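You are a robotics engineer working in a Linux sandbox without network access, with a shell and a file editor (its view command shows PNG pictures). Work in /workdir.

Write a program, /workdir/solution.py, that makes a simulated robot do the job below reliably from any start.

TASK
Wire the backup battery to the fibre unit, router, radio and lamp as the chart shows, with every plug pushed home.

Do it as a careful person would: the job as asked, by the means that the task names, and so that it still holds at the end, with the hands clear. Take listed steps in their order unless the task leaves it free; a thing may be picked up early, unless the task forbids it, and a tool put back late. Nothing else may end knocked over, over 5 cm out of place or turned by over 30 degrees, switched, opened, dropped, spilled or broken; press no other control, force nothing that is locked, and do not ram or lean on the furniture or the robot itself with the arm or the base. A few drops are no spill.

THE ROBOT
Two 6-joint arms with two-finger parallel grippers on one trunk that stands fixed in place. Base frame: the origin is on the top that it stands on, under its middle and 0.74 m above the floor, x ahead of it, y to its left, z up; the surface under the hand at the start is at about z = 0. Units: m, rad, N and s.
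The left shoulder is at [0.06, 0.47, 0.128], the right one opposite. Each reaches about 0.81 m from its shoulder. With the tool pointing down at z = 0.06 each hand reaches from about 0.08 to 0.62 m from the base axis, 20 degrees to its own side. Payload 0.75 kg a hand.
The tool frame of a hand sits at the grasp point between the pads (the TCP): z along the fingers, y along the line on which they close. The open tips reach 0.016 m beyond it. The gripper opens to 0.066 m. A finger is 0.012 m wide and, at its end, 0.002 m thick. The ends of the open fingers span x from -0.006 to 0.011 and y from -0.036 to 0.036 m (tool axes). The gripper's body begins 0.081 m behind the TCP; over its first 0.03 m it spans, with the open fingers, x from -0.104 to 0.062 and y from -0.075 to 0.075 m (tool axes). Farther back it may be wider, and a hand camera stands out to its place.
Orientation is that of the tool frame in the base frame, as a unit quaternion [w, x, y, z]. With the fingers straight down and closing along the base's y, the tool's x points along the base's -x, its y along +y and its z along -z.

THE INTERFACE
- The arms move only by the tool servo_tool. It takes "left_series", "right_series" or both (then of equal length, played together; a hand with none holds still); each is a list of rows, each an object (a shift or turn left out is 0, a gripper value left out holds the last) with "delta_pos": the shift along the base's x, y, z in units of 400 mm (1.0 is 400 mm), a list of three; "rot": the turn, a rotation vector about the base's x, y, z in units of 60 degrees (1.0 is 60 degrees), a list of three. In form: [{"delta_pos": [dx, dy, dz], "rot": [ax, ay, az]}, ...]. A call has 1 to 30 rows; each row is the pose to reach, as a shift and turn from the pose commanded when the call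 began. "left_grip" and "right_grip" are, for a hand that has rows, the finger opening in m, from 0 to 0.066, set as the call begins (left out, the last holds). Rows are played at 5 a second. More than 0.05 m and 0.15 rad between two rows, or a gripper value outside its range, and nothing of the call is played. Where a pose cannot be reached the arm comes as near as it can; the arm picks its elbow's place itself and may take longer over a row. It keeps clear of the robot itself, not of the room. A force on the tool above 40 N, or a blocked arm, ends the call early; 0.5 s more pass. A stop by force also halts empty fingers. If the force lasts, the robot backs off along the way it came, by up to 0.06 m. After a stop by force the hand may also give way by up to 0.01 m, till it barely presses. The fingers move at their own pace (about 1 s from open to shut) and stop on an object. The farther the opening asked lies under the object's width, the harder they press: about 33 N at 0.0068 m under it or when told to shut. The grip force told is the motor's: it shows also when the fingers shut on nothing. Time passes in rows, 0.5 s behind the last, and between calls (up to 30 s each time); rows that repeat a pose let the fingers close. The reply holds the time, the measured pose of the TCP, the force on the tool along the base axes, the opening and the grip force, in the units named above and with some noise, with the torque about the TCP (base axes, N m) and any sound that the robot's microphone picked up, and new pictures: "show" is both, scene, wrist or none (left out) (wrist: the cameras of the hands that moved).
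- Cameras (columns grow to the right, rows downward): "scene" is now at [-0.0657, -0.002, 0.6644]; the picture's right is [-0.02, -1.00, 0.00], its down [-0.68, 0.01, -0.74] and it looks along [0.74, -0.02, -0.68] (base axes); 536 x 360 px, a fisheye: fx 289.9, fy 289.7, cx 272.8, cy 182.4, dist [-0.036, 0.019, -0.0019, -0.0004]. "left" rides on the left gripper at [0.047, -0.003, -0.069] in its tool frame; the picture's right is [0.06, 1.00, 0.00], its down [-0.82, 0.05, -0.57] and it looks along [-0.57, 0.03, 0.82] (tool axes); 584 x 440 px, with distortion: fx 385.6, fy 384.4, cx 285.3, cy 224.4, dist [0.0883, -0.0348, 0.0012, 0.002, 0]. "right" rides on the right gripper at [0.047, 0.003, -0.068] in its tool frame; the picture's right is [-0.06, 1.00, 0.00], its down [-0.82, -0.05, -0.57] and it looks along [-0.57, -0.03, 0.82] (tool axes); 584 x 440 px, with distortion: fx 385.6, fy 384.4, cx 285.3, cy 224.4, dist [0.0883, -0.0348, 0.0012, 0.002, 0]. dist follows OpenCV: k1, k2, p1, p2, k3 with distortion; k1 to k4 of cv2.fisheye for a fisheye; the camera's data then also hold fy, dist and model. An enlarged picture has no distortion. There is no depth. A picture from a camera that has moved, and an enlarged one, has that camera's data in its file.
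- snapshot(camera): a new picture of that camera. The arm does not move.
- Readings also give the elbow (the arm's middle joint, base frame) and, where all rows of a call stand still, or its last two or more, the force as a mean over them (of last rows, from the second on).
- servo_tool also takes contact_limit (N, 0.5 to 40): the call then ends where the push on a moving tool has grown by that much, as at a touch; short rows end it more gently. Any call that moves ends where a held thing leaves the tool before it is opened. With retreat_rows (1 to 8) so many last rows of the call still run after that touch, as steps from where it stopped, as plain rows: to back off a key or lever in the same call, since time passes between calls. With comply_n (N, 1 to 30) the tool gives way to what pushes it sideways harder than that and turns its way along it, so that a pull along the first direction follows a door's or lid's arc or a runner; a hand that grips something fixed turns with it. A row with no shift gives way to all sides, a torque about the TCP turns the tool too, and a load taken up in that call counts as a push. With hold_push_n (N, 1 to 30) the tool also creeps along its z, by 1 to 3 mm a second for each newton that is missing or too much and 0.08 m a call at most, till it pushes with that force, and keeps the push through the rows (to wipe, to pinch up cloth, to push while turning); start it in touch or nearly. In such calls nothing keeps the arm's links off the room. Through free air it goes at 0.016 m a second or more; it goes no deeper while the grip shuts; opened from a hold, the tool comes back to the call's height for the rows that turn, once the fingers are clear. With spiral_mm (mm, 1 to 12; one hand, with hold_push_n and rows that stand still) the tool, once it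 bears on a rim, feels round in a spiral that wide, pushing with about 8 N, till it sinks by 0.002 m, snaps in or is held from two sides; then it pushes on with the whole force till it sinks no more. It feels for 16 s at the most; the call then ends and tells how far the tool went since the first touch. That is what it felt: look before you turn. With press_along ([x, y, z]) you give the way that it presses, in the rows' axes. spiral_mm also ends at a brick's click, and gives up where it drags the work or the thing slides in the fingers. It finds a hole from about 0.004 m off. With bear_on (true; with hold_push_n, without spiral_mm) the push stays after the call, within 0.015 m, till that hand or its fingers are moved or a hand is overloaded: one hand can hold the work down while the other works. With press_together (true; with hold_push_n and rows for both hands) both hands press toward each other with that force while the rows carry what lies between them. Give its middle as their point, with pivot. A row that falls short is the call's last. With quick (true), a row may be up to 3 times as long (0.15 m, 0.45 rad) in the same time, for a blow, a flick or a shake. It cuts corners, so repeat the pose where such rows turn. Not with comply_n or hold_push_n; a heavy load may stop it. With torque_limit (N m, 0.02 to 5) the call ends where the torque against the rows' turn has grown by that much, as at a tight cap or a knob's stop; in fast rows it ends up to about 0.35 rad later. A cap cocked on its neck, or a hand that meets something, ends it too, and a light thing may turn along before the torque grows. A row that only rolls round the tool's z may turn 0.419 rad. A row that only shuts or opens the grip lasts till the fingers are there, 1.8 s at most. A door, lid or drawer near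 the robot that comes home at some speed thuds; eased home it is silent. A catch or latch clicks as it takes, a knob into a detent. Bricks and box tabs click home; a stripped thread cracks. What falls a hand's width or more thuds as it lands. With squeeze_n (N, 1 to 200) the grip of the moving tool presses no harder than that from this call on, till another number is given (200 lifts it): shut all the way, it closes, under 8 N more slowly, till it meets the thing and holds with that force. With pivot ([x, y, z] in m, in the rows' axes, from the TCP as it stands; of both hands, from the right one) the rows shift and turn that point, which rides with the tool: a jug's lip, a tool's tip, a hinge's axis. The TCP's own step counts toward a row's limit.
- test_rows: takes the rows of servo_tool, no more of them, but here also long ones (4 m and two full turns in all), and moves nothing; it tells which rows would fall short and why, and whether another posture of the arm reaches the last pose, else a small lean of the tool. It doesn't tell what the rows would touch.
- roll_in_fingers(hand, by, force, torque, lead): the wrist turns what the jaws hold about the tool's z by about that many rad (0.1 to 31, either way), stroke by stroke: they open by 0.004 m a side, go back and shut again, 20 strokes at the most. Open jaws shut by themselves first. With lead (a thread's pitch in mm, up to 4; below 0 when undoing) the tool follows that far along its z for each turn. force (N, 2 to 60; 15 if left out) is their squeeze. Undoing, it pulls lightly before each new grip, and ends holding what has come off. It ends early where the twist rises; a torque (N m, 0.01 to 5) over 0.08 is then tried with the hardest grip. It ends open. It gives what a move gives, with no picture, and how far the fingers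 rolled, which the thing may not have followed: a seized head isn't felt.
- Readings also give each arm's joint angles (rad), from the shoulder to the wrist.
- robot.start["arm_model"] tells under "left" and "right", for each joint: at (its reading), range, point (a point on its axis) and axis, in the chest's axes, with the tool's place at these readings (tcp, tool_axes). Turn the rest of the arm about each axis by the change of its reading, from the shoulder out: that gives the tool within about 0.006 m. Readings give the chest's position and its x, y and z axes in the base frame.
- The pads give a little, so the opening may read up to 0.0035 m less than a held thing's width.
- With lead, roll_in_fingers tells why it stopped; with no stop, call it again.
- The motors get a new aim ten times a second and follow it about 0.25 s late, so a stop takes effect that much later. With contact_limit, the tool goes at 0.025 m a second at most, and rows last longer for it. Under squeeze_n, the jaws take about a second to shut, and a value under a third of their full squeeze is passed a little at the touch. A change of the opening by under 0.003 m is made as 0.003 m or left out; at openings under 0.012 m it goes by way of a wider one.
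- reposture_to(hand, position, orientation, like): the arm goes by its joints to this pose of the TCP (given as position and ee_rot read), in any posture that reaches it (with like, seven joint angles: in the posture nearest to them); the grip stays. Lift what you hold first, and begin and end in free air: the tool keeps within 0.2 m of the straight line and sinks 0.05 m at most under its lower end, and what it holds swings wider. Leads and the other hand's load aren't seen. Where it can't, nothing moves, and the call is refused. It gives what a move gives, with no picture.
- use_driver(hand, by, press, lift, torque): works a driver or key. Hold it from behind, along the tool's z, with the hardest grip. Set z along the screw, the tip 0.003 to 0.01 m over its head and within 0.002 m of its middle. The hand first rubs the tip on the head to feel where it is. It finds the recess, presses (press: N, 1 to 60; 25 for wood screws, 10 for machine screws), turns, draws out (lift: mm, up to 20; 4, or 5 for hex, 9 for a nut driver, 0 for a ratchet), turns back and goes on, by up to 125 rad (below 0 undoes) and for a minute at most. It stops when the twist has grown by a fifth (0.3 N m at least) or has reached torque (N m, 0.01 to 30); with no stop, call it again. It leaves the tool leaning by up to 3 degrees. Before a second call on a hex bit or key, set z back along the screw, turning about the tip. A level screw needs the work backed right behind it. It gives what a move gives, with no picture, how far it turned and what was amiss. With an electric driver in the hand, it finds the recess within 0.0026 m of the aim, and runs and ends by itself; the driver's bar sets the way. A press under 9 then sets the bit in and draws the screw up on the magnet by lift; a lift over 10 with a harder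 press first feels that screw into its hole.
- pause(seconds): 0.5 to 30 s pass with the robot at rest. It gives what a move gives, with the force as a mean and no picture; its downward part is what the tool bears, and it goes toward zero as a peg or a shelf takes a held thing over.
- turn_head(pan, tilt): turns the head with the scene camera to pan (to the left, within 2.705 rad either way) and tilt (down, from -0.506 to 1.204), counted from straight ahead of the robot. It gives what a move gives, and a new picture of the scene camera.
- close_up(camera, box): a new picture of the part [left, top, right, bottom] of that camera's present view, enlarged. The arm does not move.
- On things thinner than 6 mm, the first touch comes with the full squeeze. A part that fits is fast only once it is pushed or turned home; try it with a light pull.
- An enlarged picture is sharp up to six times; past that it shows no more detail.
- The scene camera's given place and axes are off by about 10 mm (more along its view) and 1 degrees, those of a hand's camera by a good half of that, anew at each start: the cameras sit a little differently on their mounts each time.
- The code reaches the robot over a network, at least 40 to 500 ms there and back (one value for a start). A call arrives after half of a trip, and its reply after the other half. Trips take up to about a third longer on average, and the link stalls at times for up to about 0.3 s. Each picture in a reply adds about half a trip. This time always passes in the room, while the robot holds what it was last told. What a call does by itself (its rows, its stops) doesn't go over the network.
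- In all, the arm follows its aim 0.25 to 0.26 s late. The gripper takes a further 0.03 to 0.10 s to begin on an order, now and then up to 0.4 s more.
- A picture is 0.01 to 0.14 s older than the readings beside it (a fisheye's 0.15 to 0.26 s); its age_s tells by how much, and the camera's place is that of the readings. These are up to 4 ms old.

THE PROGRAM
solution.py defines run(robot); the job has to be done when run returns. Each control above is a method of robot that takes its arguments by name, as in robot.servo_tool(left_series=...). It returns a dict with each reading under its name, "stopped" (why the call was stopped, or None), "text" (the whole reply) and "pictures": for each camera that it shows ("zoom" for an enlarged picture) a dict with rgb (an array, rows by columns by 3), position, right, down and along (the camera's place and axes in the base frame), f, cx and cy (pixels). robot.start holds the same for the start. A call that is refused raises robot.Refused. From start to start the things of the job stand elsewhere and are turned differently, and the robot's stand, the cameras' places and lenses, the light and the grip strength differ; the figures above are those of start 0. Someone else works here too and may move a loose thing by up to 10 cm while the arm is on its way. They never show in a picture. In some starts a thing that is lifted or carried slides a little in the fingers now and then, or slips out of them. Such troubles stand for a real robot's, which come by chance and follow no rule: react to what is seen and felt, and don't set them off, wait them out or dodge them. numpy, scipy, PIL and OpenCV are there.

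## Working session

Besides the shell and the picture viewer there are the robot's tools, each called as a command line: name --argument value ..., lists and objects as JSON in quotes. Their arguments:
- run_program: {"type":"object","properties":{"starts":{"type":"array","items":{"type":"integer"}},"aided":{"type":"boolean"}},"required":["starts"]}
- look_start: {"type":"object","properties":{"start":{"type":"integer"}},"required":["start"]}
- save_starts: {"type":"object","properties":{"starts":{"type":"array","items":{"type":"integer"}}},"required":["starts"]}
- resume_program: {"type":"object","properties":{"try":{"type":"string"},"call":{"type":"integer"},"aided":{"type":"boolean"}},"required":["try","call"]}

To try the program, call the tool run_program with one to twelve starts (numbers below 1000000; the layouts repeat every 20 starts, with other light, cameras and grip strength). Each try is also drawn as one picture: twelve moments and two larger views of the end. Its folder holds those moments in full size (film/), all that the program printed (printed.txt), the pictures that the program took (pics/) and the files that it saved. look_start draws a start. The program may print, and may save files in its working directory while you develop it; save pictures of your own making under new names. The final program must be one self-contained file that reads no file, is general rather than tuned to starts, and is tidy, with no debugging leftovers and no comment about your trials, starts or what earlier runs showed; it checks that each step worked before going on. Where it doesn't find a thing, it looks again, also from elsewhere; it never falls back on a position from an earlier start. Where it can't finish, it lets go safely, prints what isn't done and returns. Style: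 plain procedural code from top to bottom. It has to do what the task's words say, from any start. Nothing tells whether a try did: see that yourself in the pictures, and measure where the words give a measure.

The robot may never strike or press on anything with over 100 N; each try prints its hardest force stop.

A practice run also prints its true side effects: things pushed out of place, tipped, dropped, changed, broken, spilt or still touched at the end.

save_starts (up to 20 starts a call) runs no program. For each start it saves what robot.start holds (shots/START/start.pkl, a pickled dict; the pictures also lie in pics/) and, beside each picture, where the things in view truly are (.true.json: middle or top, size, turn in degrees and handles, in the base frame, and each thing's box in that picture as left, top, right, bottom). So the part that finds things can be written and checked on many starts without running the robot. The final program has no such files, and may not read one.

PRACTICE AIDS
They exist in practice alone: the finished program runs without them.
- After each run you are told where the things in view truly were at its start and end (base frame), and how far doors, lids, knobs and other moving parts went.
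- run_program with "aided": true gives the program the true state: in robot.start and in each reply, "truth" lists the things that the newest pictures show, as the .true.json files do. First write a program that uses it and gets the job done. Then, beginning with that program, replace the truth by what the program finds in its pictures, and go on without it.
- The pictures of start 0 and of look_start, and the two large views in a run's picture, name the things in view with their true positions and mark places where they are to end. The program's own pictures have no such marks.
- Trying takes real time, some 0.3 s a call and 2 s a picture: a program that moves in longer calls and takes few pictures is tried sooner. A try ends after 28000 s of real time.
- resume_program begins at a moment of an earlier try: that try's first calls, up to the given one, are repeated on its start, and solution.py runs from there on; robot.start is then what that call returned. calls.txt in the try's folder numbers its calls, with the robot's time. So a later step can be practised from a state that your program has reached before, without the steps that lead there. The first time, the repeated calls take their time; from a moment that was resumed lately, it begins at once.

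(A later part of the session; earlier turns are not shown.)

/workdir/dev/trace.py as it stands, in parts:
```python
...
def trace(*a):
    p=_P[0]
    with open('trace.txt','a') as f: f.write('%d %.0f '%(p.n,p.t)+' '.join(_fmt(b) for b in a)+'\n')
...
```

```bash
cd /workdir; cat > dev/sm.sh <<'E'
#!/bin/bash
# short summary of a run's trace
for d in /workdir/runs/$1*; do echo "## $d"; grep -a "== connect\|SETBACK\| shift \| pick \| inspect \|behind end\|press stopped\| look " $d/trace.txt | sed -e "s/'hand': //; s/'facing': /f/; s/'pitch': /p/; s/'roll': /r/; s/'lean': /l/; s/, 'cost': [^}]*//; s/stopped in row.*//" | cut -c1-150; done
E
chmod +x dev/sm.sh; dev/sm.sh 032
```

```text
## /workdir/runs/032_start0
42 89 look left 0.2761 [[0.5095 0.3301 1.564]]
45 93 shift [0.5082 0.3267 0.013] 75.47 to [0.5185 0.4761 0.006] 75.47 {'left', f0, p0, r0}
48 96 pick orange round {'left', f0, p0, r0} [0.5019 0.3344 0.007] 76.3 0.000 0
61 122 look left 0.2761 [[0.5605 0.2211 1.572]]
64 126 shift [0.557 0.2186 0.011] 81.4 to [0.4285 0.4761 0.005] 81.4 {'left', f0, p0, r0}
67 130 pick white small {'left', f0, p0, r0} [0.5502 0.225 0.005] 83.08 0.000 0
82 160 look right -0.3239 [[0.3935 -0.3409 1.6]]
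85 163 shift [0.3957 -0.339 0.012] -100 to [0.5185 -0.5239 0.006] -100 {'right', f0, p0, r0}
88 168 pick yellow round {'right', f0, p0, r0} [0.3897 -0.3386 0.008] -99.22 0.000 0
101 194 look right -0.3239 [[0.4375 -0.2539 1.583]]
104 198 shift [0.4387 -0.2541 0.009] -107 to [0.4285 -0.5239 0.006] -107 {'right', f0, p0, r0}
107 203 pick blue round {'right', f0, p0, r0} [0.4325 -0.2513 0.008] -106.3 0.000 0
118 225 == connect USB B 225.2
121 231 look right -0.024 [[0.4215 -0.013 1.595]]
128 244 pick orange flat {'left', f180, p22, r0, l0} [0.4125 -0.013 0.004] -100.1 -0.005 0
170 288 press stopped 17 
175 295 == connect USB B 294.6
177 296 inspect USB B {'left', f180, p18, r0, l-10} 0.9691 [7.946 -0.169 1.029] [0.000 -0.070 -0.029]
178 296 == connect USB A 296.5
180 301 look left -0.024 [[0.4805 -0.1199 1.6] [0.4685 -0.092 1.169]]
183 304 shift [0.4772 -0.1034 0.015] -70.98 to [0.3835 0.096 0.005] 158 {'right', f0, p-10, r-20}
189 316 pick white flat {'right', f0, p0, r0} [0.4734 -0.097 0.006] -71.98 0.008 1
201 340 == connect USB A 340.1
207 355 look left 0.096 [[0.3895 0.076 1.545]]
211 359 pick white flat {'left', f180, p11, r0, l0} [0.3928 0.078 0.006] 173.4 -0.005 18
211 359 SETBACK the white plug cannot be taken this way
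213 364 == connect USB A 363.5
215 367 shift [0.3928 0.078 0.006] 173.4 to [0.4885 0.1107 0.005] -178.3 {'left', f0, p0, r0}
219 374 pick white flat {'left', f0, p0, r0} [0.3888 0.077 0.007] 173.1 0.008 0
219 374 SETBACK the white plug cannot be taken this way
221 378 == connect USB A 378.5
225 386 pick white flat {'left', f180, p11, r0, l0} [0.3927 0.078 0.005] 173.5 -0.005 17
225 386 SETBACK the white plug cannot be taken this way
227 390 == connect USB A 390.5
229 394 shift [0.3927 0.078 0.005] 173.5 to [0.4885 0.1107 0.005] -178.4 {'left', f0, p0, r0}
233 401 pick white flat {'left', f0, p0, r0} [0.3887 0.076 0.007] 173.1 0.004 0
233 401 SETBACK the white plug cannot be taken this way
235 405 == connect USB A 405.4
239 413 pick white flat {'left', f180, p11, r0, l0} [0.393 0.078 0.005] 173.4 -0.005 17
239 413 SETBACK the white plug cannot be taken this way
241 417 == connect USB A 417.3
243 421 shift [0.393 0.078 0.005] 173.4 to [0.4885 0.1107 0.005] -178.3 {'left', f0, p0, r0}
247 428 pick white flat {'left', f0, p0, r0} [0.3889 0.076 0.008] 173.1 0.000 0
258 448 == connect 9 V 448.1
262 459 look left -0.024 [[0.4695 -0.055 1.592]]
269 472 pick yellow round {'right', f180, p18, r0, l0} [0.4628 -0.043 0.003] 77.38 -0.005 58
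269 472 SETBACK the yellow plug cannot be taken this way
271 476 == connect 9 V 476.2
274 483 shift [0.4628 -0.043 0.003] 77.38 to [0.4135 -0.098 0.006] -158 {'right', f0, p0, r0}
278 494 pick yellow round {'right', f0, p0, r0} [0.4662 -0.042 0.006] 76.17 0.008 6
278 494 SETBACK the yellow plug cannot be taken this way
280 498 == connect 9 V 498.2
284 506 pick yellow round {'right', f180, p18, r0, l0} [0.4631 -0.043 0.003] 77.27 -0.005 60
284 506 SETBACK the yellow plug cannot be taken this way
286 510 == connect 9 V 510.2
289 518 shift [0.4631 -0.043 0.003] 77.27 to [0.4135 -0.098 0.006] -158 {'right', f0, p0, r0}
293 528 pick yellow round {'right', f0, p0, r0} [0.466 -0.041 0.007] 76.36 0.008 3
293 528 SETBACK the yellow plug cannot be taken this way
295 533 == connect 9 V 532.7
299 540 pick yellow round {'right', f180, p18, r0, l0} [0.4632 -0.043 0.003] 77.3 -0.005 58
299 540 SETBACK the yellow plug cannot be taken this way
301 545 == connect 9 V 544.8
304 552 shift [0.4632 -0.043 0.003] 77.3 to [0.4135 -0.098 0.006] -158 {'right', f0, p0, r0}
308 563 pick yellow round {'right', f0, p0, r0} [0.4663 -0.042 0.006] 76.26 0.008 5
308 563 SETBACK the yellow plug cannot be taken this way
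310 567 == connect 9 V 567.4
314 575 pick yellow round {'right', f180, p18, r0, l0} [0.463 -0.043 0.003] 77.3 -0.005 58
314 575 SETBACK the yellow plug cannot be taken this way
316 580 == connect 12 V 579.6
319 586 look right -0.024 [[0.4515 -0.040 1.6]]
323 593 pick blue round {'right', f180, p18, r0, l20} [0.4443 -0.041 0.002] 97.15 -0.005 39
323 593 SETBACK the blue plug cannot be taken this way
325 597 == connect 12 V 597
327 602 shift [0.4443 -0.041 0.002] 97.15 to [0.4135 -0.046 0.006] -159.3 {'right', f0, p0, r0}
331 612 pick blue round {'right', f0, p0, r0} [0.4469 -0.039 0.006] 96.35 0.004 4
343 636 == connect 12 V 636.3
346 643 look right -0.046 [[0.4285 0.010 1.585]]
350 648 pick blue round {'right', f180, p18, r10, l20} [0.4249 0.006 0.010] 141.3 -0.005 0
391 696 == connect 12 V 695.8
393 698 inspect 12 V {'right', f180, p18, r0, l20} 0.9638 [10.81 0.6618 -1.516] [-0.001 0.084 -1.683]
394 698 == connect router 697.5
396 703 look right -0.5239 [[0.4405 -0.4589 1.6]]
399 707 shift [0.4415 -0.4596 0.010] -99.32 to [0.4285 -0.244 0.006] 159.8 {'right', f0, p0, r0}
402 712 pick blue round {'right', f0, p0, r0} [0.4403 -0.4555 0.009] -98.71 0.004 0
414 737 == connect router 737.1
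417 745 look right -0.244 [[0.4405 -0.25 1.595]]
421 750 pick blue round {'right', f180, p18, r0, l0} [0.4336 -0.255 0.002] 153.3 -0.005 0
462 796 == connect router 796.2
464 798 inspect router {'right', f180, p18, r0, l0} 0.9606 [9.491 1.316 -0.5588] [-0.015 1.488 -1.159]
465 798 == connect fibre unit 797.9
467 802 look right -0.5239 [[0.5235 -0.5049 1.577]]
470 806 shift [0.522 -0.5036 0.012] -97.89 to [0.4435 -0.3756 0.006] 159.5 {'right', f0, p0, r0}
473 812 pick yellow round {'right', f0, p0, r0} [0.5205 -0.4989 0.008] -97.5 0.004 0
485 836 == connect fibre unit 835.6
489 848 look right -0.3756 [[0.4485 -0.3886 1.6]]
493 853 pick yellow round {'right', f180, p18, r-10, l0} [0.4475 -0.387 0.008] -177.1 -0.005 3
531 896 == connect fibre unit 896.5
533 898 inspect fibre unit {'right', f180, p18, r0, l0} 0.9453 [9.647 1.223 -0.2419] [0.003 -1.011 -0.3603]
534 898 == connect radio 898.2
540 913 look left 0.4761 [[0.4395 0.4121 1.547]]
543 918 shift [0.4409 0.4107 0.008] 105.7 to [0.4285 0.1751 0.005] -161.4 {'left', f0, p0, r0}
546 924 pick white small {'left', f0, p0, r0} [0.4331 0.4112 0.007] 106.3 0.004 0
558 948 == connect radio 947.5
561 958 look left 0.1751 [[0.4885 0.1041 1.6] [0.4385 0.1721 1.575] [0.5185 0.1021 1.173]]
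565 963 pick white small {'left', f180, p26, r0, l0} [0.436 0.1806 0.002] -152.3 -0.005 0
610 1010 press stopped 17 
615 1016 == connect radio 1016
617 1018 inspect radio {'left', f180, p18, r0, l0} 0.9679 [5.379 0.3751 1.465] [0.003 0.5075 0.6446]
618 1018 == connect lamp 1018
620 1022 look left 0.4761 [[0.5245 0.4571 1.586]]
623 1026 shift [0.5222 0.4555 0.016] 78.87 to [0.4435 0.3236 0.006] -158 {'left', f0, p0, r0}
626 1031 pick orange round {'left', f0, p0, r0} [0.5155 0.4575 0.007] 79.25 0.004 0
638 1056 == connect lamp 1056
642 1069 look left 0.3236 [[0.4545 0.3716 1.595]]
645 1072 shift [0.4561 0.369 0.011] 150.8 to [0.4435 0.3236 0.006] -172.7 {'left', f0, p0, r0}
649 1081 pick orange round {'left', f0, p0, r0} [0.4474 0.3746 0.007] 151.4 0.004 0
660 1103 == connect lamp 1103
664 1115 look left 0.3236 [[0.4535 0.3386 1.6]]
668 1120 pick orange round {'left', f180, p22, r10, l0} [0.45 0.3411 0.003] 170 -0.005 0
709 1167 == connect lamp 1167
711 1169 inspect lamp {'left', f180, p18, r0, l0} 0.9609 [9.591 0.2494 0.3168] [0.007 1.229 0.6729]
712 1169 == connect USB B 1169
714 1172 inspect USB B {'left', f180, p18, r0, l-10} 0.975 [8.007 -0.3774 1.288] [0.003 -3.977 -0.081]
727 1197 press stopped 18 
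727 1197  behind end [8.692 -1.462 -0.8592] [-1.9 2.7 0.2]
730 1202 == connect USB B 1202
732 1204 inspect USB B {'left', f180, p18, r0, l-10} 0.9705 [7.323 0.1782 0.9025] [0.022 0.7302 3.451]
733 1204 == connect USB A 1204
735 1208 look left 0.1107 [[0.4925 0.077 1.6] [0.5225 0.080 1.179]]
739 1212 pick white flat {'left', f180, p11, r-8, l0} [0.4982 0.083 0.005] -170.4 -0.005 0
795 1277 press stopped 17 
800 1283 == connect USB A 1283
802 1286 inspect USB A {'left', f180, p18, r0, l-20} 0.9691 [6.91 -0.879 -0.2267] [0.006 0.7713 0.8369]
803 1286 == connect 9 V 1286
809 1301 look right -0.042 [[0.4635 -0.015 1.6]]
812 1304 shift [0.4646 -0.019 0.009] 111.9 to [0.4435 -0.1125 0.006] -163 {'right', f0, p0, r0}
816 1314 pick yellow round {'right', f0, p-10, r0} [0.4584 -0.018 0.004] 111.3 0.004 0
827 1337 == connect 9 V 1337
830 1344 look right -0.1125 [[0.4375 -0.097 1.594]]
834 1349 pick yellow round {'right', f180, p14, r0, l0} [0.4337 -0.098 0.005] -169.4 -0.005 3
876 1392 press stopped 20 
881 1398 == connect 9 V 1398
883 1400 inspect 9 V {'right', f180, p18, r0, l10} 0.9918 [8.62 2.33 -3.034] [-0.030 3.015 -1.141]
899 1432 press stopped 18 
899 1432  behind end [7.768 1.619 1.08] [-4.9 -4.5 0.7]
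902 1438 == connect 9 V 1438
904 1439 inspect 9 V {'right', f180, p18, r0, l10} 0.9928 [9.509 1.951 -2.753] [0.031 -0.9223 -3.8]
916 1460 press stopped 18 
916 1460  behind end [7.578 2.322 0.1175] [-6.5 -5.1 0.2]
919 1465 == connect 9 V 1465
921 1467 inspect 9 V {'right', f180, p18, r0, l10} 0.9933 [10.18 1.514 -3.045] [0.042 -1.249 -3.852]
934 1489 press stopped 21 
934 1489  behind end [8.037 1.302 -0.4674] [-6.9 -5.3 -1.2]
937 1495 == connect 9 V 1495
939 1496 inspect 9 V {'right', f180, p18, r0, l10} 0.9934 [10.07 1.672 -3.049] [0.023 -0.6844 -3.839]
951 1517 press stopped 21 
951 1517  behind end [8.024 1.259 1.549] [-5.5 -3.1 -0.1]
954 1522 == connect 9 V 1522
956 1524 inspect 9 V {'right', f180, p18, r0, l10} 0.9944 [10.12 1.531 -2.983] [-0.008 0.246 -3.76]
968 1544 press stopped 18 
968 1544  behind end [8.752 1.306 -0.3123] [-3.5 -1.6 0.6]
971 1549 == connect 12 V 1549
973 1551 inspect 12 V {'right', f180, p18, r0, l20} 0.9673 [10.86 0.5715 -1.125] [-0.009 -1.855 0.5767]
974 1551 == connect router 1551
976 1554 inspect router {'right', f180, p18, r0, l0} 0.9692 [9.298 1.311 -0.5225] [0.008 -0.585 -1.522]
977 1554 == connect fibre unit 1554
979 1557 inspect fibre unit {'right', f180, p18, r0, l0} 0.9586 [9.78 1.583 -0.007] [0.009 -2.002 -0.488]
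980 1557 == connect radio 1557
986 1573 inspect radio {'left', f180, p18, r0, l0} 0.9731 [5.607 0.5066 2.027] [-0.060 -4.451 1.534]
999 1597 press stopped 15 
999 1597  behind end [6.751 0.051 -0.2856] [0.2 0.5 0.5]
1002 1602 == connect radio 1602
1004 1604 inspect radio {'left', f180, p18, r0, l0} 0.9692 [4.897 0.3916 1.64] [-0.002 -0.3795 0.719]
1005 1604 == connect lamp 1604
1007 1607 inspect lamp {'left', f180, p18, r0, l0} 0.9538 [9.381 0.2551 0.2091] [0.003 0.5794 0.5543]
1008 1607 == connect USB B 1607
1010 1611 inspect USB B {'left', f180, p18, r0, l-10} 0.979 [6.986 0.2256 1.081] [0.007 0.2427 3.365]
1011 1611 == connect USB A 1611
1013 1613 inspect USB A {'left', f180, p18, r0, l-20} 0.9557 [7.292 -0.8707 -0.1943] [-0.001 -0.9047 0.097]
1014 1613 == connect 9 V 1613
1020 1629 inspect 9 V {'right', f180, p18, r0, l10} 0.9931 [11.12 1.801 -2.707] [0.042 -1.226 -3.899]
1021 1629 == connect 12 V 1629
1023 1632 inspect 12 V {'right', f180, p18, r0, l20} 0.9698 [10.45 0.9376 -1.049] [-0.008 -1.66 0.5652]
1024 1632 == connect router 1632
1026 1634 inspect router {'right', f180, p18, r0, l0} 0.9606 [9.894 1.242 -0.5076] [0.012 -0.9718 -1.432]
1027 1634 == connect fibre unit 1634
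1029 1638 inspect fibre unit {'right', f180, p18, r0, l0} 0.949 [9.361 1.177 -0.021] [0.007 -1.579 -0.5102]
1030 1638 == connect radio 1638
1036 1653 inspect radio {'left', f180, p18, r0, l0} 0.971 [4.991 0.3327 1.632] [-0.002 -0.3895 0.6156]
1037 1653 == connect lamp 1653
1039 1656 inspect lamp {'left', f180, p18, r0, l0} 0.9625 [9.535 0.2842 0.3913] [0.003 0.643 0.5239]
## /workdir/runs/032_start2
41 82 look left 0.2254 []
43 85 look left 0.075 [[0.4635 0.1004 1.58]]
46 89 shift [0.4628 0.100 0.002] 76.95 to [0.5175 0.4254 0.006] 76.95 {'left', f0, p0, r0}
49 93 pick orange round {'left', f0, p0, r0} [0.4724 0.1009 0.007] 77.2 0.000 0
63 120 look left 0.2254 [[0.5545 0.1954 1.593] [0.6335 0.062 1.453] [0.6215 0.3464 1.42] [0.6295 0.1734 1.418] [0.6315 0.1054 1.386] [0.6265 0.3124 1.
66 124 shift [0.556 0.1922 -0.007] 88.77 to [0.4275 0.4254 0.005] 88.77 {'left', f0, p0, r0}
69 128 pick white small {'left', f0, p0, r0} [0.5671 0.1908 0.006] 87.75 0.000 0
84 157 look right -0.3746 [[0.3555 -0.2476 1.595]]
87 161 shift [0.357 -0.2479 0.009] -101.7 to [0.5175 -0.5746 0.006] -101.7 {'right', f0, p0, r0}
90 166 pick yellow round {'right', f0, p0, r-10} [0.3494 -0.2586 0.009] -101.8 -0.008 5
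104 193 look right -0.3746 [[0.4735 -0.2616 1.528]]
107 196 shift [0.4747 -0.2598 0.007] -97.61 to [0.4275 -0.5746 0.006] -97.61 {'right', f0, p0, r0}
110 201 pick blue round {'right', f0, p0, r0} [0.4674 -0.2612 0.008] -97.05 0.008 32
122 223 == connect USB B 223.4
124 228 look right -0.075 []
126 231 look right -0.2246 [[0.4765 -0.1926 1.587]]
129 234 shift [0.4772 -0.1915 0.007] -76.87 to [0.4275 0.030 0.005] 158 {'right', f0, p0, r-20}
132 239 pick orange flat {'right', f0, p0, r0} [0.4709 -0.1925 0.006] -75.9 0.008 7
144 262 == connect USB B 262.3
150 276 look left 0.030 [[0.4135 0.027 1.586]]
153 279 shift [0.416 0.028 0.010] 150.3 to [0.4275 0.030 0.005] -172.6 {'left', f180, p0, r-10}
156 283 pick orange flat {'left', f180, p0, r0} [0.4242 0.030 0.011] 149.7 0.000 0
167 305 == connect USB B 304.6
169 307 look left 0.030 [[0.4095 0.018 1.578]]
172 310 shift [0.4109 0.020 0.010] 157.6 to [0.4275 0.030 0.005] -174.4 {'left', f0, p0, r10}
176 316 pick orange flat {'left', f0, p10, r0} [0.4168 0.025 0.008] 157.7 0.000 0
187 336 == connect USB B 336.3
190 344 look left 0.030 [[0.4125 0.019 1.597]]
193 346 shift [0.414 0.020 0.009] 159.2 to [0.4425 0.045 0.005] -174.8 {'left', f0, p0, r0}
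197 353 pick orange flat {'left', f0, p10, r0} [0.4199 0.025 0.007] 159.4 0.000 0
208 374 == connect USB B 373.5
211 381 look left 0.045 [[0.4245 0.041 1.588]]
215 386 pick orange flat {'left', f180, p8, r-8, l0} [0.4368 0.040 0.014] 153.3 -0.005 0
348 510 SETBACK the orange plug does not find the hole of the USB B
351 517 == connect USB B 517.4
353 520 look left 0.000 [[0.3955 0.002 1.555] [0.5015 -0.025 1.12]]
356 523 shift [0.3991 0.004 0.011] 165.1 to [0.4275 0.024 0.005] -176.3 {'right', f0, p0, r-20}
363 536 pick orange flat {'right', f0, p0, r-10} [0.4141 -0.007 0.004] 161 0.008 0
374 556 == connect USB B 555.6
378 567 look right 0.024 [[0.4265 0.026 1.578]]
381 571 shift [0.4282 0.023 0.006] 148.5 to [0.3825 0.024 0.005] -172.1 {'left', f0, p-10, r10}
387 583 pick orange flat {'left', f0, p10, r0} [0.4194 0.035 0.008] 154.5 0.008 0
398 602 == connect USB A 602.4
404 616 look right -0.075 [[0.5305 -0.067 1.6]]
407 619 shift [0.5271 -0.058 0.003] -69.26 to [0.4425 -0.050 0.005] 158 {'right', f0, p0, r0}
410 624 pick white flat {'right', f0, p0, r10} [0.5249 -0.055 0.004] -69.4 0.008 0
422 647 == connect USB A 646.6
425 654 look right -0.050 [[0.4365 -0.087 1.573]]
429 659 pick white flat {'right', f180, p11, r0, l0} [0.445 -0.091 0.008] -163.5 -0.005 0
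465 694 press stopped 17 
470 699 == connect USB A 699
472 701 inspect USB A {'right', f180, p18, r0, l20} 0.9736 [13.23 2.984 -1.501] [-0.019 -1.558 1.426]
473 701 == connect 9 V 701
475 704 look right -0.075 [[0.4695 -0.1046 1.597]]
480 712 pick yellow round {'right', f180, p18, r0, l0} [0.4666 -0.1071 0.002] 79.63 -0.005 56
480 712 SETBACK the yellow plug cannot be taken this way
482 716 == connect 9 V 715.8
485 722 shift [0.4666 -0.1071 0.002] 79.63 to [0.4275 -0.1505 0.006] -158 {'right', f0, p0, r0}
489 733 pick yellow round {'right', f0, p0, r0} [0.4708 -0.1091 0.006] 78.71 0.008 51
501 756 == connect 9 V 756.4
504 763 look right -0.1505 [[0.4295 -0.1245 1.571]]
508 768 pick yellow round {'right', f180, p18, r0, l0} [0.429 -0.1318 0.007] 165.4 -0.005 0
547 805 press stopped 17 
552 811 == connect 9 V 810.8
554 812 inspect 9 V {'right', f180, p18, r0, l0} 0.9658 [6.855 1.671 -0.8058] [-0.041 3.71 -1.279]
568 836 press stopped 21 
568 836  behind end [5.527 2.051 -0.5538] [4.7 5.5 1.4]
571 841 == connect 9 V 841.4
573 843 inspect 9 V {'right', f180, p18, r0, l0} 0.9889 [6.975 1.818 -0.9885] [0.059 -1.606 -4.191]
588 868 press stopped 18 
588 868  behind end [6.395 1.849 -0.089] [6.1 6.7 2.1]
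591 873 == connect 9 V 872.9
593 874 inspect 9 V {'right', f180, p18, r0, l0} 0.9848 [7.513 1.643 -0.9056] [0.012 -0.3822 -3.477]
605 895 press stopped 18 
605 895  behind end [6.795 1.451 0.1957] [6.1 6.9 1.2]
608 900 == connect 9 V 900.2
610 902 inspect 9 V {'right', f180, p18, r0, l0} 0.9613 [8.493 1.482 -1.196] [0.019 -0.6835 -3.181]
623 923 press stopped 21 
623 923  behind end [7.165 1.371 -0.4525] [5.5 6.6 1.4]
626 929 == connect 12 V 928.6
628 932 look right -0.075 []
630 935 look right -0.2246 []
635 948 look left 0.075 [[0.4785 0.075 1.581]]
642 962 shift [0.4786 0.074 0.003] 48.48 to [0.4425 -0.1006 0.006] -158 {'right', f180, p10, r0}
646 972 pick blue round {'right', f180, p30, r-10} [0.4937 0.064 -0.001] 44.7 0.008 0
646 972 SETBACK the blue plug cannot be taken this way
648 976 == connect 12 V 975.9
651 985 shift [0.4937 0.064 -0.001] 44.7 to [0.4425 -0.1006 0.006] -158 {'right', f180, p10, r0}
655 994 pick blue round {'right', f180, p30, r-10} [0.4943 0.064 -0.000] 44.48 0.004 0
655 994 SETBACK the blue plug cannot be taken this way
657 998 == connect 12 V 998.4
660 1007 shift [0.4943 0.064 -0.000] 44.48 to [0.4425 -0.1006 0.006] -158 {'right', f180, p10, r0}
664 1016 pick blue round {'right', f180, p30, r-10} [0.4946 0.065 0.000] 44.5 0.004 1
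664 1016 SETBACK the blue plug cannot be taken this way
666 1020 == connect 12 V 1020
669 1029 shift [0.4946 0.065 0.000] 44.5 to [0.4425 -0.1006 0.006] -158 {'right', f180, p10, r0}
673 1038 pick blue round {'right', f180, p30, r-10} [0.4945 0.064 -0.000] 44.53 0.004 0
673 1038 SETBACK the blue plug cannot be taken this way
675 1042 == connect 12 V 1042
678 1051 shift [0.4945 0.064 -0.000] 44.53 to [0.4425 -0.1006 0.006] -158 {'right', f180, p10, r0}
682 1060 pick blue round {'right', f180, p30, r-10} [0.4943 0.064 0.000] 44.58 0.008 0
682 1060 SETBACK the blue plug cannot be taken this way
684 1064 == connect 12 V 1064
687 1072 shift [0.4943 0.064 0.000] 44.58 to [0.4425 -0.1006 0.006] -158 {'right', f180, p10, r0}
691 1082 pick blue round {'right', f180, p30, r-10} [0.4946 0.064 0.000] 44.52 0.008 0
691 1082 SETBACK the blue plug cannot be taken this way
693 1086 == connect 12 V 1086
696 1094 shift [0.4946 0.064 0.000] 44.52 to [0.4425 -0.1006 0.006] -158 {'right', f180, p10, r0}
700 1104 pick blue round {'right', f180, p30, r-10} [0.4945 0.064 0.000] 44.53 0.004 0
700 1104 SETBACK the blue plug cannot be taken this way
702 1108 == connect router 1108
705 1114 shift [0.4945 0.064 0.000] 44.53 to [0.4425 -0.2793 0.006] -158 {'right', f180, p10, r-10}
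709 1120 pick blue round {'right', f180, p30, r-10} [0.4947 0.065 -0.000] 44.41 0.004 0
709 1120 SETBACK the blue plug cannot be taken this way
711 1124 == connect router 1124
714 1130 shift [0.4947 0.065 -0.000] 44.41 to [0.4425 -0.2793 0.006] -158 {'right', f180, p10, r-10}
718 1137 pick blue round {'right', f180, p30, r-10} [0.4943 0.064 -0.000] 44.49 0.004 0
718 1137 SETBACK the blue plug cannot be taken this way
720 1141 == connect router 1141
723 1147 shift [0.4943 0.064 -0.000] 44.49 to [0.4425 -0.2793 0.006] -158 {'right', f180, p10, r-10}
727 1153 pick blue round {'right', f180, p30, r-10} [0.4945 0.064 -0.000] 44.56 0.008 0
727 1153 SETBACK the blue plug cannot be taken this way
729 1157 == connect router 1157
732 1163 shift [0.4945 0.064 -0.000] 44.56 to [0.4425 -0.2793 0.006] -158 {'right', f180, p10, r-10}
736 1170 pick blue round {'right', f180, p30, r-10} [0.4945 0.064 -0.000] 44.47 0.008 0
736 1170 SETBACK the blue plug cannot be taken this way
738 1174 == connect router 1174
741 1180 shift [0.4945 0.064 -0.000] 44.47 to [0.4425 -0.2793 0.006] -158 {'right', f180, p10, r-10}
745 1186 pick blue round {'right', f180, p30, r-10} [0.4944 0.064 -0.000] 44.54 0.004 0
745 1186 SETBACK the blue plug cannot be taken this way
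747 1190 == connect router 1190
750 1196 shift [0.4944 0.064 -0.000] 44.54 to [0.4425 -0.2793 0.006] -158 {'right', f180, p10, r-10}
754 1203 pick blue round {'right', f180, p30, r-10} [0.4945 0.064 0.000] 44.59 0.004 0
754 1203 SETBACK the blue plug cannot be taken this way
756 1207 == connect router 1207
759 1213 shift [0.4945 0.064 0.000] 44.59 to [0.4425 -0.2793 0.006] -158 {'right', f180, p10, r-10}
763 1220 pick blue round {'right', f180, p30, r-10} [0.4944 0.064 -0.000] 44.52 0.004 0
763 1220 SETBACK the blue plug cannot be taken this way
765 1223 == connect fibre unit 1223
768 1230 look right -0.5746 [[0.5145 -0.5356 1.59]]
771 1233 shift [0.5138 -0.5345 0.005] -100.6 to [0.3975 -0.4209 0.006] 160.1 {'right', f0, p0, r0}
774 1240 pick yellow round {'right', f0, p0, r0} [0.514 -0.5361 0.008] -100.2 0.008 0
786 1262 == connect fibre unit 1262
790 1274 look right -0.4209 [[0.4005 -0.4499 1.592]]
793 1277 shift [0.4031 -0.4495 0.008] -157.9 to [0.3975 -0.4059 0.006] 174.5 {'right', f0, p0, r0}
797 1288 pick yellow round {'right', f0, p0, r0} [0.4037 -0.4536 0.009] -157.2 0.008 2
808 1308 == connect fibre unit 1308
812 1320 look right -0.4059 [[0.4065 -0.4149 1.584]]
816 1324 pick yellow round {'right', f180, p18, r-20, l0} [0.4102 -0.4221 0.014] -163.9 -0.005 1
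854 1365 == connect fibre unit 1365
856 1366 inspect fibre unit {'right', f180, p18, r0, l0} 0.9728 [10.32 1.613 -0.5915] [0.000 -0.1217 -0.2215]
857 1366 == connect radio 1366
861 1377 look left 0.4254 [[0.6295 0.4904 1.575] [0.4375 0.3374 1.565] [0.6315 0.4364 1.386] [0.6325 0.4064 1.311] [0.6345 0.3764 1.217]]
865 1383 shift [0.4386 0.3358 0.005] 111.8 to [0.4275 0.1298 0.005] -162.9 {'left', f0, p0, r0}
869 1389 pick white small {'left', f0, p0, r0} [0.4414 0.344 0.006] 112.9 0.008 0
881 1412 == connect radio 1412
884 1420 look left 0.1298 [[0.4195 0.1378 1.574] [0.6315 -0.033 1.557] [0.6205 0.2918 1.542] [0.6285 0.1078 1.408] [0.6265 0.2438 1.407] [0.6295 0.064
888 1426 pick white small {'left', f180, p26, r0, l0} [0.4393 0.1365 0.020] -128.7 -0.005 0
1024 1552 SETBACK the white plug does not find the hole of the radio
1027 1560 == connect radio 1560
1029 1564 look left 0.1298 [[0.6315 -0.033 1.6] [0.4045 0.1238 1.555] [0.6245 0.2418 1.418] [0.6295 0.058 1.405] [0.6285 0.1078 1.395] [0.6305 0.024 1
1032 1567 shift [0.4059 0.1261 0.005] -124.3 to [0.4125 0.099 0.005] 166.1 {'left', f0, p0, r0}
1036 1576 pick white small {'left', f0, p0, r0} [0.4163 0.1248 0.010] -123.5 -0.008 0
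1048 1599 == connect radio 1599
1051 1606 look left 0.099 [[0.3925 0.1006 1.597] [0.6225 0.2636 1.594] [0.6315 -0.064 1.547] [0.6265 0.2316 1.417] [0.6295 0.048 1.403] [0.6285 0.095 
1055 1613 pick white small {'left', f180, p26, r0, l0} [0.4116 0.100 0.020] -131.1 -0.005 0
1103 1658 press stopped 17 
1108 1664 == connect radio 1664
1110 1666 inspect radio {'left', f180, p18, r0, l0} 0.9574 [6.058 0.1843 -1.507] [0.087 6.036 1.641]
1120 1684 SETBACK the fingers missed the collar of the white plug
1123 1689 == connect radio 1689
1125 1691 inspect radio {'left', f180, p18, r0, l0} 0.9571 [5.633 0.1038 -1.585] [-0.003 4.175 -0.088]
1140 1717 press stopped 18 
1140 1717  behind end [6.599 -2.37 0.5224] [6.7 -6 1.5]
1141 1719 SETBACK the left arm stopped: 
1144 1724 == connect radio 1724
1146 1726 inspect radio {'left', f180, p18, r0, l0} 0.9692 [8.977 -0.050 -1.073] [-0.056 -6.854 0.9357]
1158 1746 press stopped 18 
1158 1746  behind end [6.976 -0.9961 -0.3079] [6.5 -6.5 0.3]
1161 1751 == connect lamp 1751
1163 1754 look left 0.4254 []
1165 1757 look left 0.2754 [[0.4825 0.2804 1.58]]
1168 1760 shift [0.4823 0.281 -0.004] 97.56 to [0.4275 0.2704 0.006] -159.4 {'left', f0, p0, r0}
1172 1767 pick orange round {'left', f0, p0, r0} [0.4942 0.283 0.007] 98.08 -0.004 0
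1184 1789 == connect lamp 1789
1188 1802 look left 0.2704 [[0.4065 0.3154 1.565]]
1191 1805 shift [0.4063 0.3145 -0.001] 144.2 to [0.4275 0.2704 0.006] -171.1 {'left', f0, p0, r0}
1195 1814 pick orange round {'left', f0, p0, r0} [0.4168 0.3167 0.008] 145.4 -0.004 0
1206 1834 == connect lamp 1834
1209 1844 look left 0.2704 [[0.4095 0.3144 1.567]]
1212 1847 shift [0.4101 0.314 0.000] 146 to [0.4275 0.2704 0.006] -171.5 {'left', f0, p0, r0}
1216 1856 pick orange round {'left', f0, p0, r0} [0.4203 0.3168 0.007] 147.1 -0.004 0
1227 1876 == connect lamp 1876
1230 1886 look left 0.2704 [[0.4075 0.3044 1.595]]
1234 1891 pick orange round {'left', f180, p22, r20, l0} [0.4179 0.3069 0.004] 158.2 -0.005 0
1278 1934 == connect lamp 1934
1280 1936 inspect lamp {'left', f180, p18, r0, l0} 0.9642 [11.61 0.4839 -1.8] [0.030 3.371 1.007]
```

```bash
cd /workdir; for d in runs/032*; do echo $d; ls -l --time-style=full-iso $d/job_*.pkl | sort -k7 | sed -n '1p;$p' | awk '{print $7,$9}'; ls -l --time-style=full-iso $d/pics | sort -k7 | sed -n '2p;$p' | awk '{print $7,$9}'; done; nproc; awk '$2>=374 && $2<=517' runs/032_start2/trace.txt | cut -c1-190 | head -150
```

```text
runs/032_start0
11:22:43.755713167 runs/032_start0/job_39.pkl
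11:50:03.138971304 runs/032_start0/job_1037.pkl
00:00:00.000000000 000_left.json
00:00:00.000000000 985_zoom.png
runs/032_start2
11:22:38.497777386 runs/032_start2/job_38.pkl
11:58:43.949254206 runs/032_start2/job_1278.pkl
00:00:00.000000000 000_left.json
00:00:00.000000000 998_zoom.png
2
208 374 == connect USB B 373.5
211 381 look left 0.045 [[0.4245 0.041 1.588]]
212 381 recognise orange flat 1.563 0.9922 lead 0.9297 [0.4265 0.040 0.006] bearing 153.6 tilt [-3.268 -2.143] 2
215 386 recognise orange flat 1.271 0.9747 lead 1.271 [0.4368 0.040 0.014] bearing 153.3 tilt [-7.693 1.143] 6
215 386 pick orange flat {'hand': 'left', 'facing': 180, 'pitch': 8, 'roll': -8, 'lean': 0, 'cost': np.float64(44.814852320214065)} [0.4368 0.040 0.014] 153.3 -0.005 0
217 388 recognise orange flat 1.223 0.99 lead 1.223 [0.4391 0.041 0.012] bearing 153.7 tilt [-4.167 -0.1589] 6
220 394  down [0.4352 0.3347 1.105] 0.025
223 398 held 0.9375 [-0.5574 -0.014 11.62] [-23.53 -0.1231 12.71] [-1.743 2.721 0.3145] 0.016
225 401 held 0.9423 [-0.5449 -0.018 11.55] [-23.52 -0.1715 12.63] [-1.707 2.697 0.4232] 0.016
227 403  hole 0.7689
227 403  sight 0.8358 miss [-32.89 8.548 -10.23] gap 56.62 [1.242 -2.469 1.943] at [312.7 9.543 48.88] [-1.456 -0.007 0.4867] F [10.6 -13.7 -2.4]
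229 406  hole 0.8722
229 406  sight 0.9635 miss [-23.62 -3.807 2.095] gap 29.52 [0.092 3.239 -0.1425] at [315 9.46 49.98] [-1.612 3.149 1.145] F [14.4 -15.9 1.4]
230 406 held 0.9359 [-0.5483 0.007 11.6] [-23.52 -0.079 12.78] [-1.769 2.933 0.2613] 0.016
232 409  sight 0.9219 miss [-4.56 5.424 0.7461] gap 12.8 [-0.014 0.1197 -0.8362] at [315 9.817 49.49] [-1.609 3.155 1.147] F [-9.1 13.6 -2]
234 412  sight 0.9287 miss [-2.635 2.175 -3.434] gap 15.34 [-0.7227 -0.6518 -0.4472] at [315 9.512 48.88] [-1.609 3.149 1.146] F [-5.1 3.7 0.6]
236 414  sight 0.9554 miss [-7.237 0.008 -0.8842] gap 17.1 [0.2462 0.1124 0.005] at [315 9.394 49.73] [-1.611 3.155 1.145] F [10.8 -17.5 -1.1]
238 416  sight 0.9202 miss [-4.078 -0.2225 0.5109] gap 12.56 [0.2412 0.1103 0.025] at [315 9.677 49.77] [-1.612 3.166 1.144] F [12 -17.4 -0.7]
240 419 held 0.9362 [-0.5396 -0.008 11.56] [-23.51 -0.1111 12.74] [-1.311 2.945 0.2907] 0.016
241 419  sight 0.8837 miss [-0.6793 -1.196 0.6044] gap 9.049 [-0.2379 0.3023 0.1254] at [314.9 9.643 49.18] [-1.61 3.173 1.144] F [8 -9.8 -3.8]
241 419 drive 5 0.010 False slid 0.011
243 421 held 0.9329 [-0.5496 -0.007 11.59] [-23.52 -0.1175 12.76] [-1.217 2.898 0.3072] 0.016
244 421  sight 0.9155 miss [0.2168 -1.149 1.698] gap 7.322 [-0.8929 -0.385 -0.046] at [314.9 9.863 49.6] [-1.609 3.176 1.145] F [-1.7 12.2 -0.3]
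244 421 drive 5 1.51 False slid -0.001
246 422 held 0.9328 [-0.5386 -0.004 11.57] [-23.51 -0.1083 12.74] [-1.226 2.901 0.2899] 0.016
247 422  sight 0.9183 miss [0.066 -0.478 1.481] gap 7.642 [-0.7777 -0.3182 -0.041] at [314.9 10.01 49.4] [-1.606 3.178 1.148] F [4.5 3.6 4.8]
247 422 drive 5 3.01 False slid 0.011
249 424 held 0.9447 [-0.5426 -0.005 11.58] [-23.51 -0.1085 12.76] [-1.165 2.931 0.2889] 0.016
250 424  sight 0.938 miss [-0.3013 0.7245 -1.17] gap 10.43 [-0.5172 -0.068 -0.052] at [314.9 9.92 49.32] [-1.601 3.19 1.149] F [7.4 -2.3 5.9]
250 424 drive 5 4.51 False slid 0.007
252 426 held 0.9366 [-0.5658 -0.002 11.62] [-23.54 -0.1047 12.72] [-1.101 2.748 0.2816] 0.016
253 426  sight 0.9111 miss [0.3952 -4.951 2.64] gap 6.352 [-1.512 -0.5822 -0.046] at [314.9 9.737 49.62] [-1.603 3.195 1.147] F [15.5 -18.7 -3.1]
253 426 drive 5 6.01 False slid -0.018
257 432 held 0.9305 [-0.5251 -0.014 11.52] [-23.49 -0.1137 12.7] [-1.182 2.936 0.2782] 0.016
259 434  hole 0.8677
259 434  sight 0.9814 miss [-24.92 -1.363 -2.289] gap 36.83 [-0.5085 -0.1252 0.2546] at [315.5 9.56 51.12] [-1.751 2.914 0.9056] F [13.7 -18 -0.6]
261 436  hole 0.8671
261 436  sight 0.9617 miss [-18.22 -0.7642 0.6602] gap 26.37 [0.084 0.4057 -0.1206] at [315.1 9.427 50.52] [-1.652 3.102 1.036] F [12.8 -16.7 -1.4]
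262 436 held 0.9211 [-0.6774 0.008 11.86] [-23.66 -0.084 12.78] [-1.102 2.282 0.2491] 0.016
264 438  sight 0.9301 miss [-13.42 0.1416 1.066] gap 21.35 [-0.066 -0.2609 -0.079] at [315.4 9.48 50.39] [-1.651 3.117 1.036] F [12.4 -18 -1.1]
266 440  sight 0.9418 miss [-12.11 0.1768 0.1722] gap 20.97 [0.039 -0.1739 -0.057] at [315.4 9.332 50.18] [-1.65 3.13 1.037] F [12.1 -18.3 -0.5]
268 442  sight 0.8379 miss [-6.657 0.7331 0.8187] gap 14.79 [-0.1692 0.3007 0.069] at [315.4 9.649 50.12] [-1.652 3.139 1.036] F [11.9 -17.7 -1.2]
270 444  sight 0.8401 miss [-2.672 -0.3349 0.9674] gap 10.74 [0.1711 0.1036 0.097] at [315.3 9.567 49.47] [-1.655 3.145 1.035] F [11.8 -16.7 -0.9]
272 446 held 0.9429 [-0.542 -0.002 11.58] [-23.51 -0.081 12.78] [-0.8866 2.976 0.2186] 0.016
273 446  sight 0.7224 miss [-0.998 -0.6373 0.090] gap 9.688 [0.2184 0.9928 0.3927] at [315.4 9.649 49.78] [-1.661 3.152 1.03] F [13.1 -18.2 -0.4]
273 446 drive 5 0.010 False slid 0.1464
275 448 held 0.9399 [-0.5396 -0.006 11.58] [-23.51 -0.087 12.77] [-0.7973 2.96 0.2227] 0.016
276 448  sight 0.6756 miss [0.043 -1.812 0.6613] gap 8.279 [-0.474 0.3406 0.168] at [315.4 9.603 50.06] [-1.658 3.155 1.033] F [-3.3 15 -1.9]
276 448 drive 5 1.51 False slid 0.1488
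278 450 held 0.9394 [-0.5292 -0.007 11.57] [-23.5 -0.084 12.76] [-0.7525 2.975 0.2107] 0.016
279 450  sight 0.6963 miss [0.1542 -1.686 0.717] gap 8.139 [-0.5187 0.2302 0.2108] at [315.4 9.612 50.05] [-1.656 3.16 1.035] F [0.2 9.5 0.4]
279 450 drive 5 3.01 False slid 0.1598
281 452 held 0.9364 [-0.5288 -0.008 11.55] [-23.5 -0.085 12.73] [-0.7492 2.94 0.2092] 0.016
282 452  sight 0.6707 miss [0.2719 -1.23 0.6417] gap 8.115 [-0.428 0.117 0.1147] at [315.4 9.694 50.17] [-1.651 3.161 1.04] F [-0.1 14.2 1.2]
282 452 drive 5 4.51 False slid 0.1608
284 454 held 0.9447 [-0.5192 -0.005 11.55] [-23.49 -0.076 12.77] [-0.8244 3.056 0.1996] 0.016
285 454  sight 0.8078 miss [-0.1996 2.492 -0.4591] gap 9.509 [0.3281 0.4965 0.2008] at [315.3 10.06 49.95] [-1.648 3.168 1.039] F [11.2 -1.7 3.7]
285 454 drive 5 6.01 False slid 0.1706
289 460 held 0.9333 [-0.5147 -0.014 11.5] [-23.48 -0.089 12.72] [-0.8539 3.017 0.2097] 0.016
291 462  hole 0.8658
291 462  sight 0.9819 miss [-20.99 0.7677 -1.047] gap 31.3 [0.2186 -0.1744 -0.1677] at [315.6 9.068 50.64] [-1.771 2.892 1.04] F [11.6 -15.5 -0.7]
293 463  hole 0.8697
293 463  sight 0.9615 miss [-20.08 0.7349 0.4726] gap 28.39 [-0.1382 0.5889 0.3271] at [315.1 9.425 50.52] [-1.659 3.104 0.9868] F [8.4 -12.2 -2.4]
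294 463 held 0.9364 [-0.5883 0.025 11.66] [-23.56 -0.005 12.76] [-0.7446 2.752 0.091] 0.016
296 466  sight 0.6736 miss [-12.83 -0.3817 0.2955] gap 21.59 [0.3314 -0.298 -0.2116] at [316.6 9.111 51.76] [-1.661 3.11 0.9872] F [12.1 -17.3 -0.7]
298 467  sight 0.7484 miss [-11.72 -0.8583 0.2731] gap 20.45 [0.000 -0.080 -0.1325] at [316.5 9.385 51.05] [-1.662 3.12 0.9872] F [13 -18.7 -1.2]
300 469  sight 0.651 miss [-7.014 -0.035 -0.2373] gap 16.28 [-0.061 -0.1099 -0.031] at [316.6 9.37 51.29] [-1.664 3.122 0.987] F [12.1 -17 -0.8]
302 471  sight 0.574 miss [-3 -0.5995 0.4608] gap 11.58 [-0.048 -0.092 -0.014] at [316.5 9.339 50.99] [-1.661 3.123 0.9916] F [12.3 -17.6 -1.2]
304 474 held 0.9375 [-0.5455 -0.003 11.57] [-23.51 -0.065 12.77] [-0.5166 2.986 0.1695] 0.016
305 474  sight 0.6425 miss [0.8403 -0.1699 0.7851] gap 7.378 [-0.3572 0.3251 0.1421] at [316.5 9.997 50.95] [-1.649 3.124 1] F [9.9 -12.6 -2.5]
305 474 drive 5 0.010 False slid 0.047
307 475 held 0.9396 [-0.5292 -0.010 11.56] [-23.5 -0.080 12.76] [-0.4076 2.99 0.1857] 0.016
308 475  sight 0.5776 miss [0.93 -0.9647 -0.8835] gap 8.856 [-0.4264 0.1443 0.2827] at [316.5 10.09 50.63] [-1.638 3.125 1.007] F [3.8 3.9 1.3]
308 475 drive 5 1.51 False slid 0.064
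310 477 held 0.9385 [-0.5389 -0.009 11.58] [-23.51 -0.080 12.77] [-0.4464 2.963 0.1884] 0.016
311 477  sight 0.5912 miss [1.08 -1.213 -0.8064] gap 8.683 [-0.4775 -0.069 0.3137] at [316.5 10.05 50.72] [-1.628 3.126 1.014] F [0.2 9.1 -4.3]
311 477 drive 5 3.01 False slid 0.053
313 479 held 0.9243 [-0.5427 -0.005 11.59] [-23.51 -0.067 12.76] [-0.4658 2.912 0.166] 0.016
314 479  sight 0.8496 miss [1.604 0.5721 2.154] gap 5.515 [-0.2947 -0.091 0.1666] at [316.5 10.08 51.28] [-1.62 3.126 1.02] F [3.9 4.1 -0.9]
314 479 drive 5 4.51 False slid 0.049
316 481 held 0.9443 [-0.5327 -0.008 11.55] [-23.5 -0.074 12.73] [-0.4002 2.932 0.1751] 0.016
317 481  sight 0.6866 miss [1.474 -3.797 -2.884] gap 10.42 [-0.727 -0.4521 0.2966] at [316.5 9.582 50.64] [-1.621 3.13 1.02] F [15.4 -15.3 1.3]
317 481 drive 5 6.01 False slid 0.061
321 487 held 0.9354 [-0.5147 -0.010 11.5] [-23.48 -0.075 12.7] [-0.5485 2.997 0.1749] 0.016
323 489  hole 0.8677
323 489  sight 0.9814 miss [-23 -0.3762 -1.178] gap 33.54 [-0.1029 -0.296 0.1211] at [315.4 9.35 50.92] [-1.763 2.956 0.9505] F [13.9 -18.3 -0.3]
325 491  hole 0.8677
325 491  sight 0.9615 miss [-17.81 -0.085 0.4669] gap 26.31 [-0.086 -0.1271 -0.1615] at [315.1 9.289 50.44] [-1.73 3.11 0.9555] F [12.3 -18.2 -0.5]
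326 491 held 0.9269 [-0.7142 -0.001 11.94] [-23.7 -0.088 12.75] [-0.2997 2.031 0.2213] 0.016
328 493  sight 0.8575 miss [-13.31 0.8911 0.6363] gap 21.54 [0.049 0.4008 0.4201] at [315.8 9.381 50.44] [-1.73 3.121 0.9569] F [12.4 -17.9 -1.5]
330 494  sight 0.7664 miss [-11.45 1.175 0.8985] gap 19.47 [-0.005 0.2287 0.1246] at [315.8 9.425 50.64] [-1.734 3.131 0.9543] F [6.6 -10.2 -2.9]
332 497  sight 0.7391 miss [-6.909 -0.1707 0.4993] gap 15.47 [0.050 -0.2071 -0.3362] at [315.8 9.552 50.62] [-1.737 3.138 0.9514] F [11.9 -17.2 -1.9]
334 498  sight 0.7025 miss [-2.534 -0.6218 1.272] gap 10.37 [-0.024 -0.072 0.169] at [315.8 9.549 49.97] [-1.74 3.143 0.9485] F [11.7 -16.6 -0.9]
336 501 held 0.9442 [-0.5485 -0.005 11.58] [-23.52 -0.070 12.76] [-0.2592 2.943 0.1679] 0.016
337 501  sight 0.6463 miss [-0.8925 -0.7282 1.007] gap 8.734 [0.1205 1.139 0.4669] at [315.7 9.717 50] [-1.742 3.147 0.9458] F [12.3 -16.4 -1.7]
337 501 drive 5 0.010 False slid 0.1783
339 503 held 0.9386 [-0.5275 -0.010 11.56] [-23.5 -0.073 12.78] [-0.3107 3.025 0.1647] 0.016
340 503  sight 0.634 miss [-0.2098 -0.7736 1.37] gap 7.8 [-0.000 0.8387 0.385] at [315.8 9.848 50.24] [-1.733 3.147 0.9533] F [-0.1 8.1 1.7]
340 503 drive 5 1.51 False slid 0.1998
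342 505 held 0.9344 [-0.5353 -0.009 11.57] [-23.5 -0.072 12.78] [-0.2459 3.02 0.1635] 0.016
343 505  sight 0.6363 miss [-0.1007 -0.293 1.193] gap 7.845 [0.061 0.8357 0.3754] at [315.8 9.811 50.3] [-1.723 3.147 0.9617] F [1.1 6.4 4.2]
343 505 drive 5 3.01 False slid 0.1918
345 506 held 0.9411 [-0.5498 -0.005 11.61] [-23.52 -0.065 12.78] [-0.2278 2.921 0.1549] 0.016
346 506  sight 0.725 miss [-0.1053 -1.998 -3.115] gap 11.99 [-0.072 0.3798 0.4963] at [315.7 9.91 50] [-1.723 3.15 0.9622] F [9.6 -5.2 7.1]
346 506 drive 5 4.51 False slid 0.1759
348 510 SETBACK the orange plug does not find the hole of the USB B
351 517 == connect USB B 517.4
```

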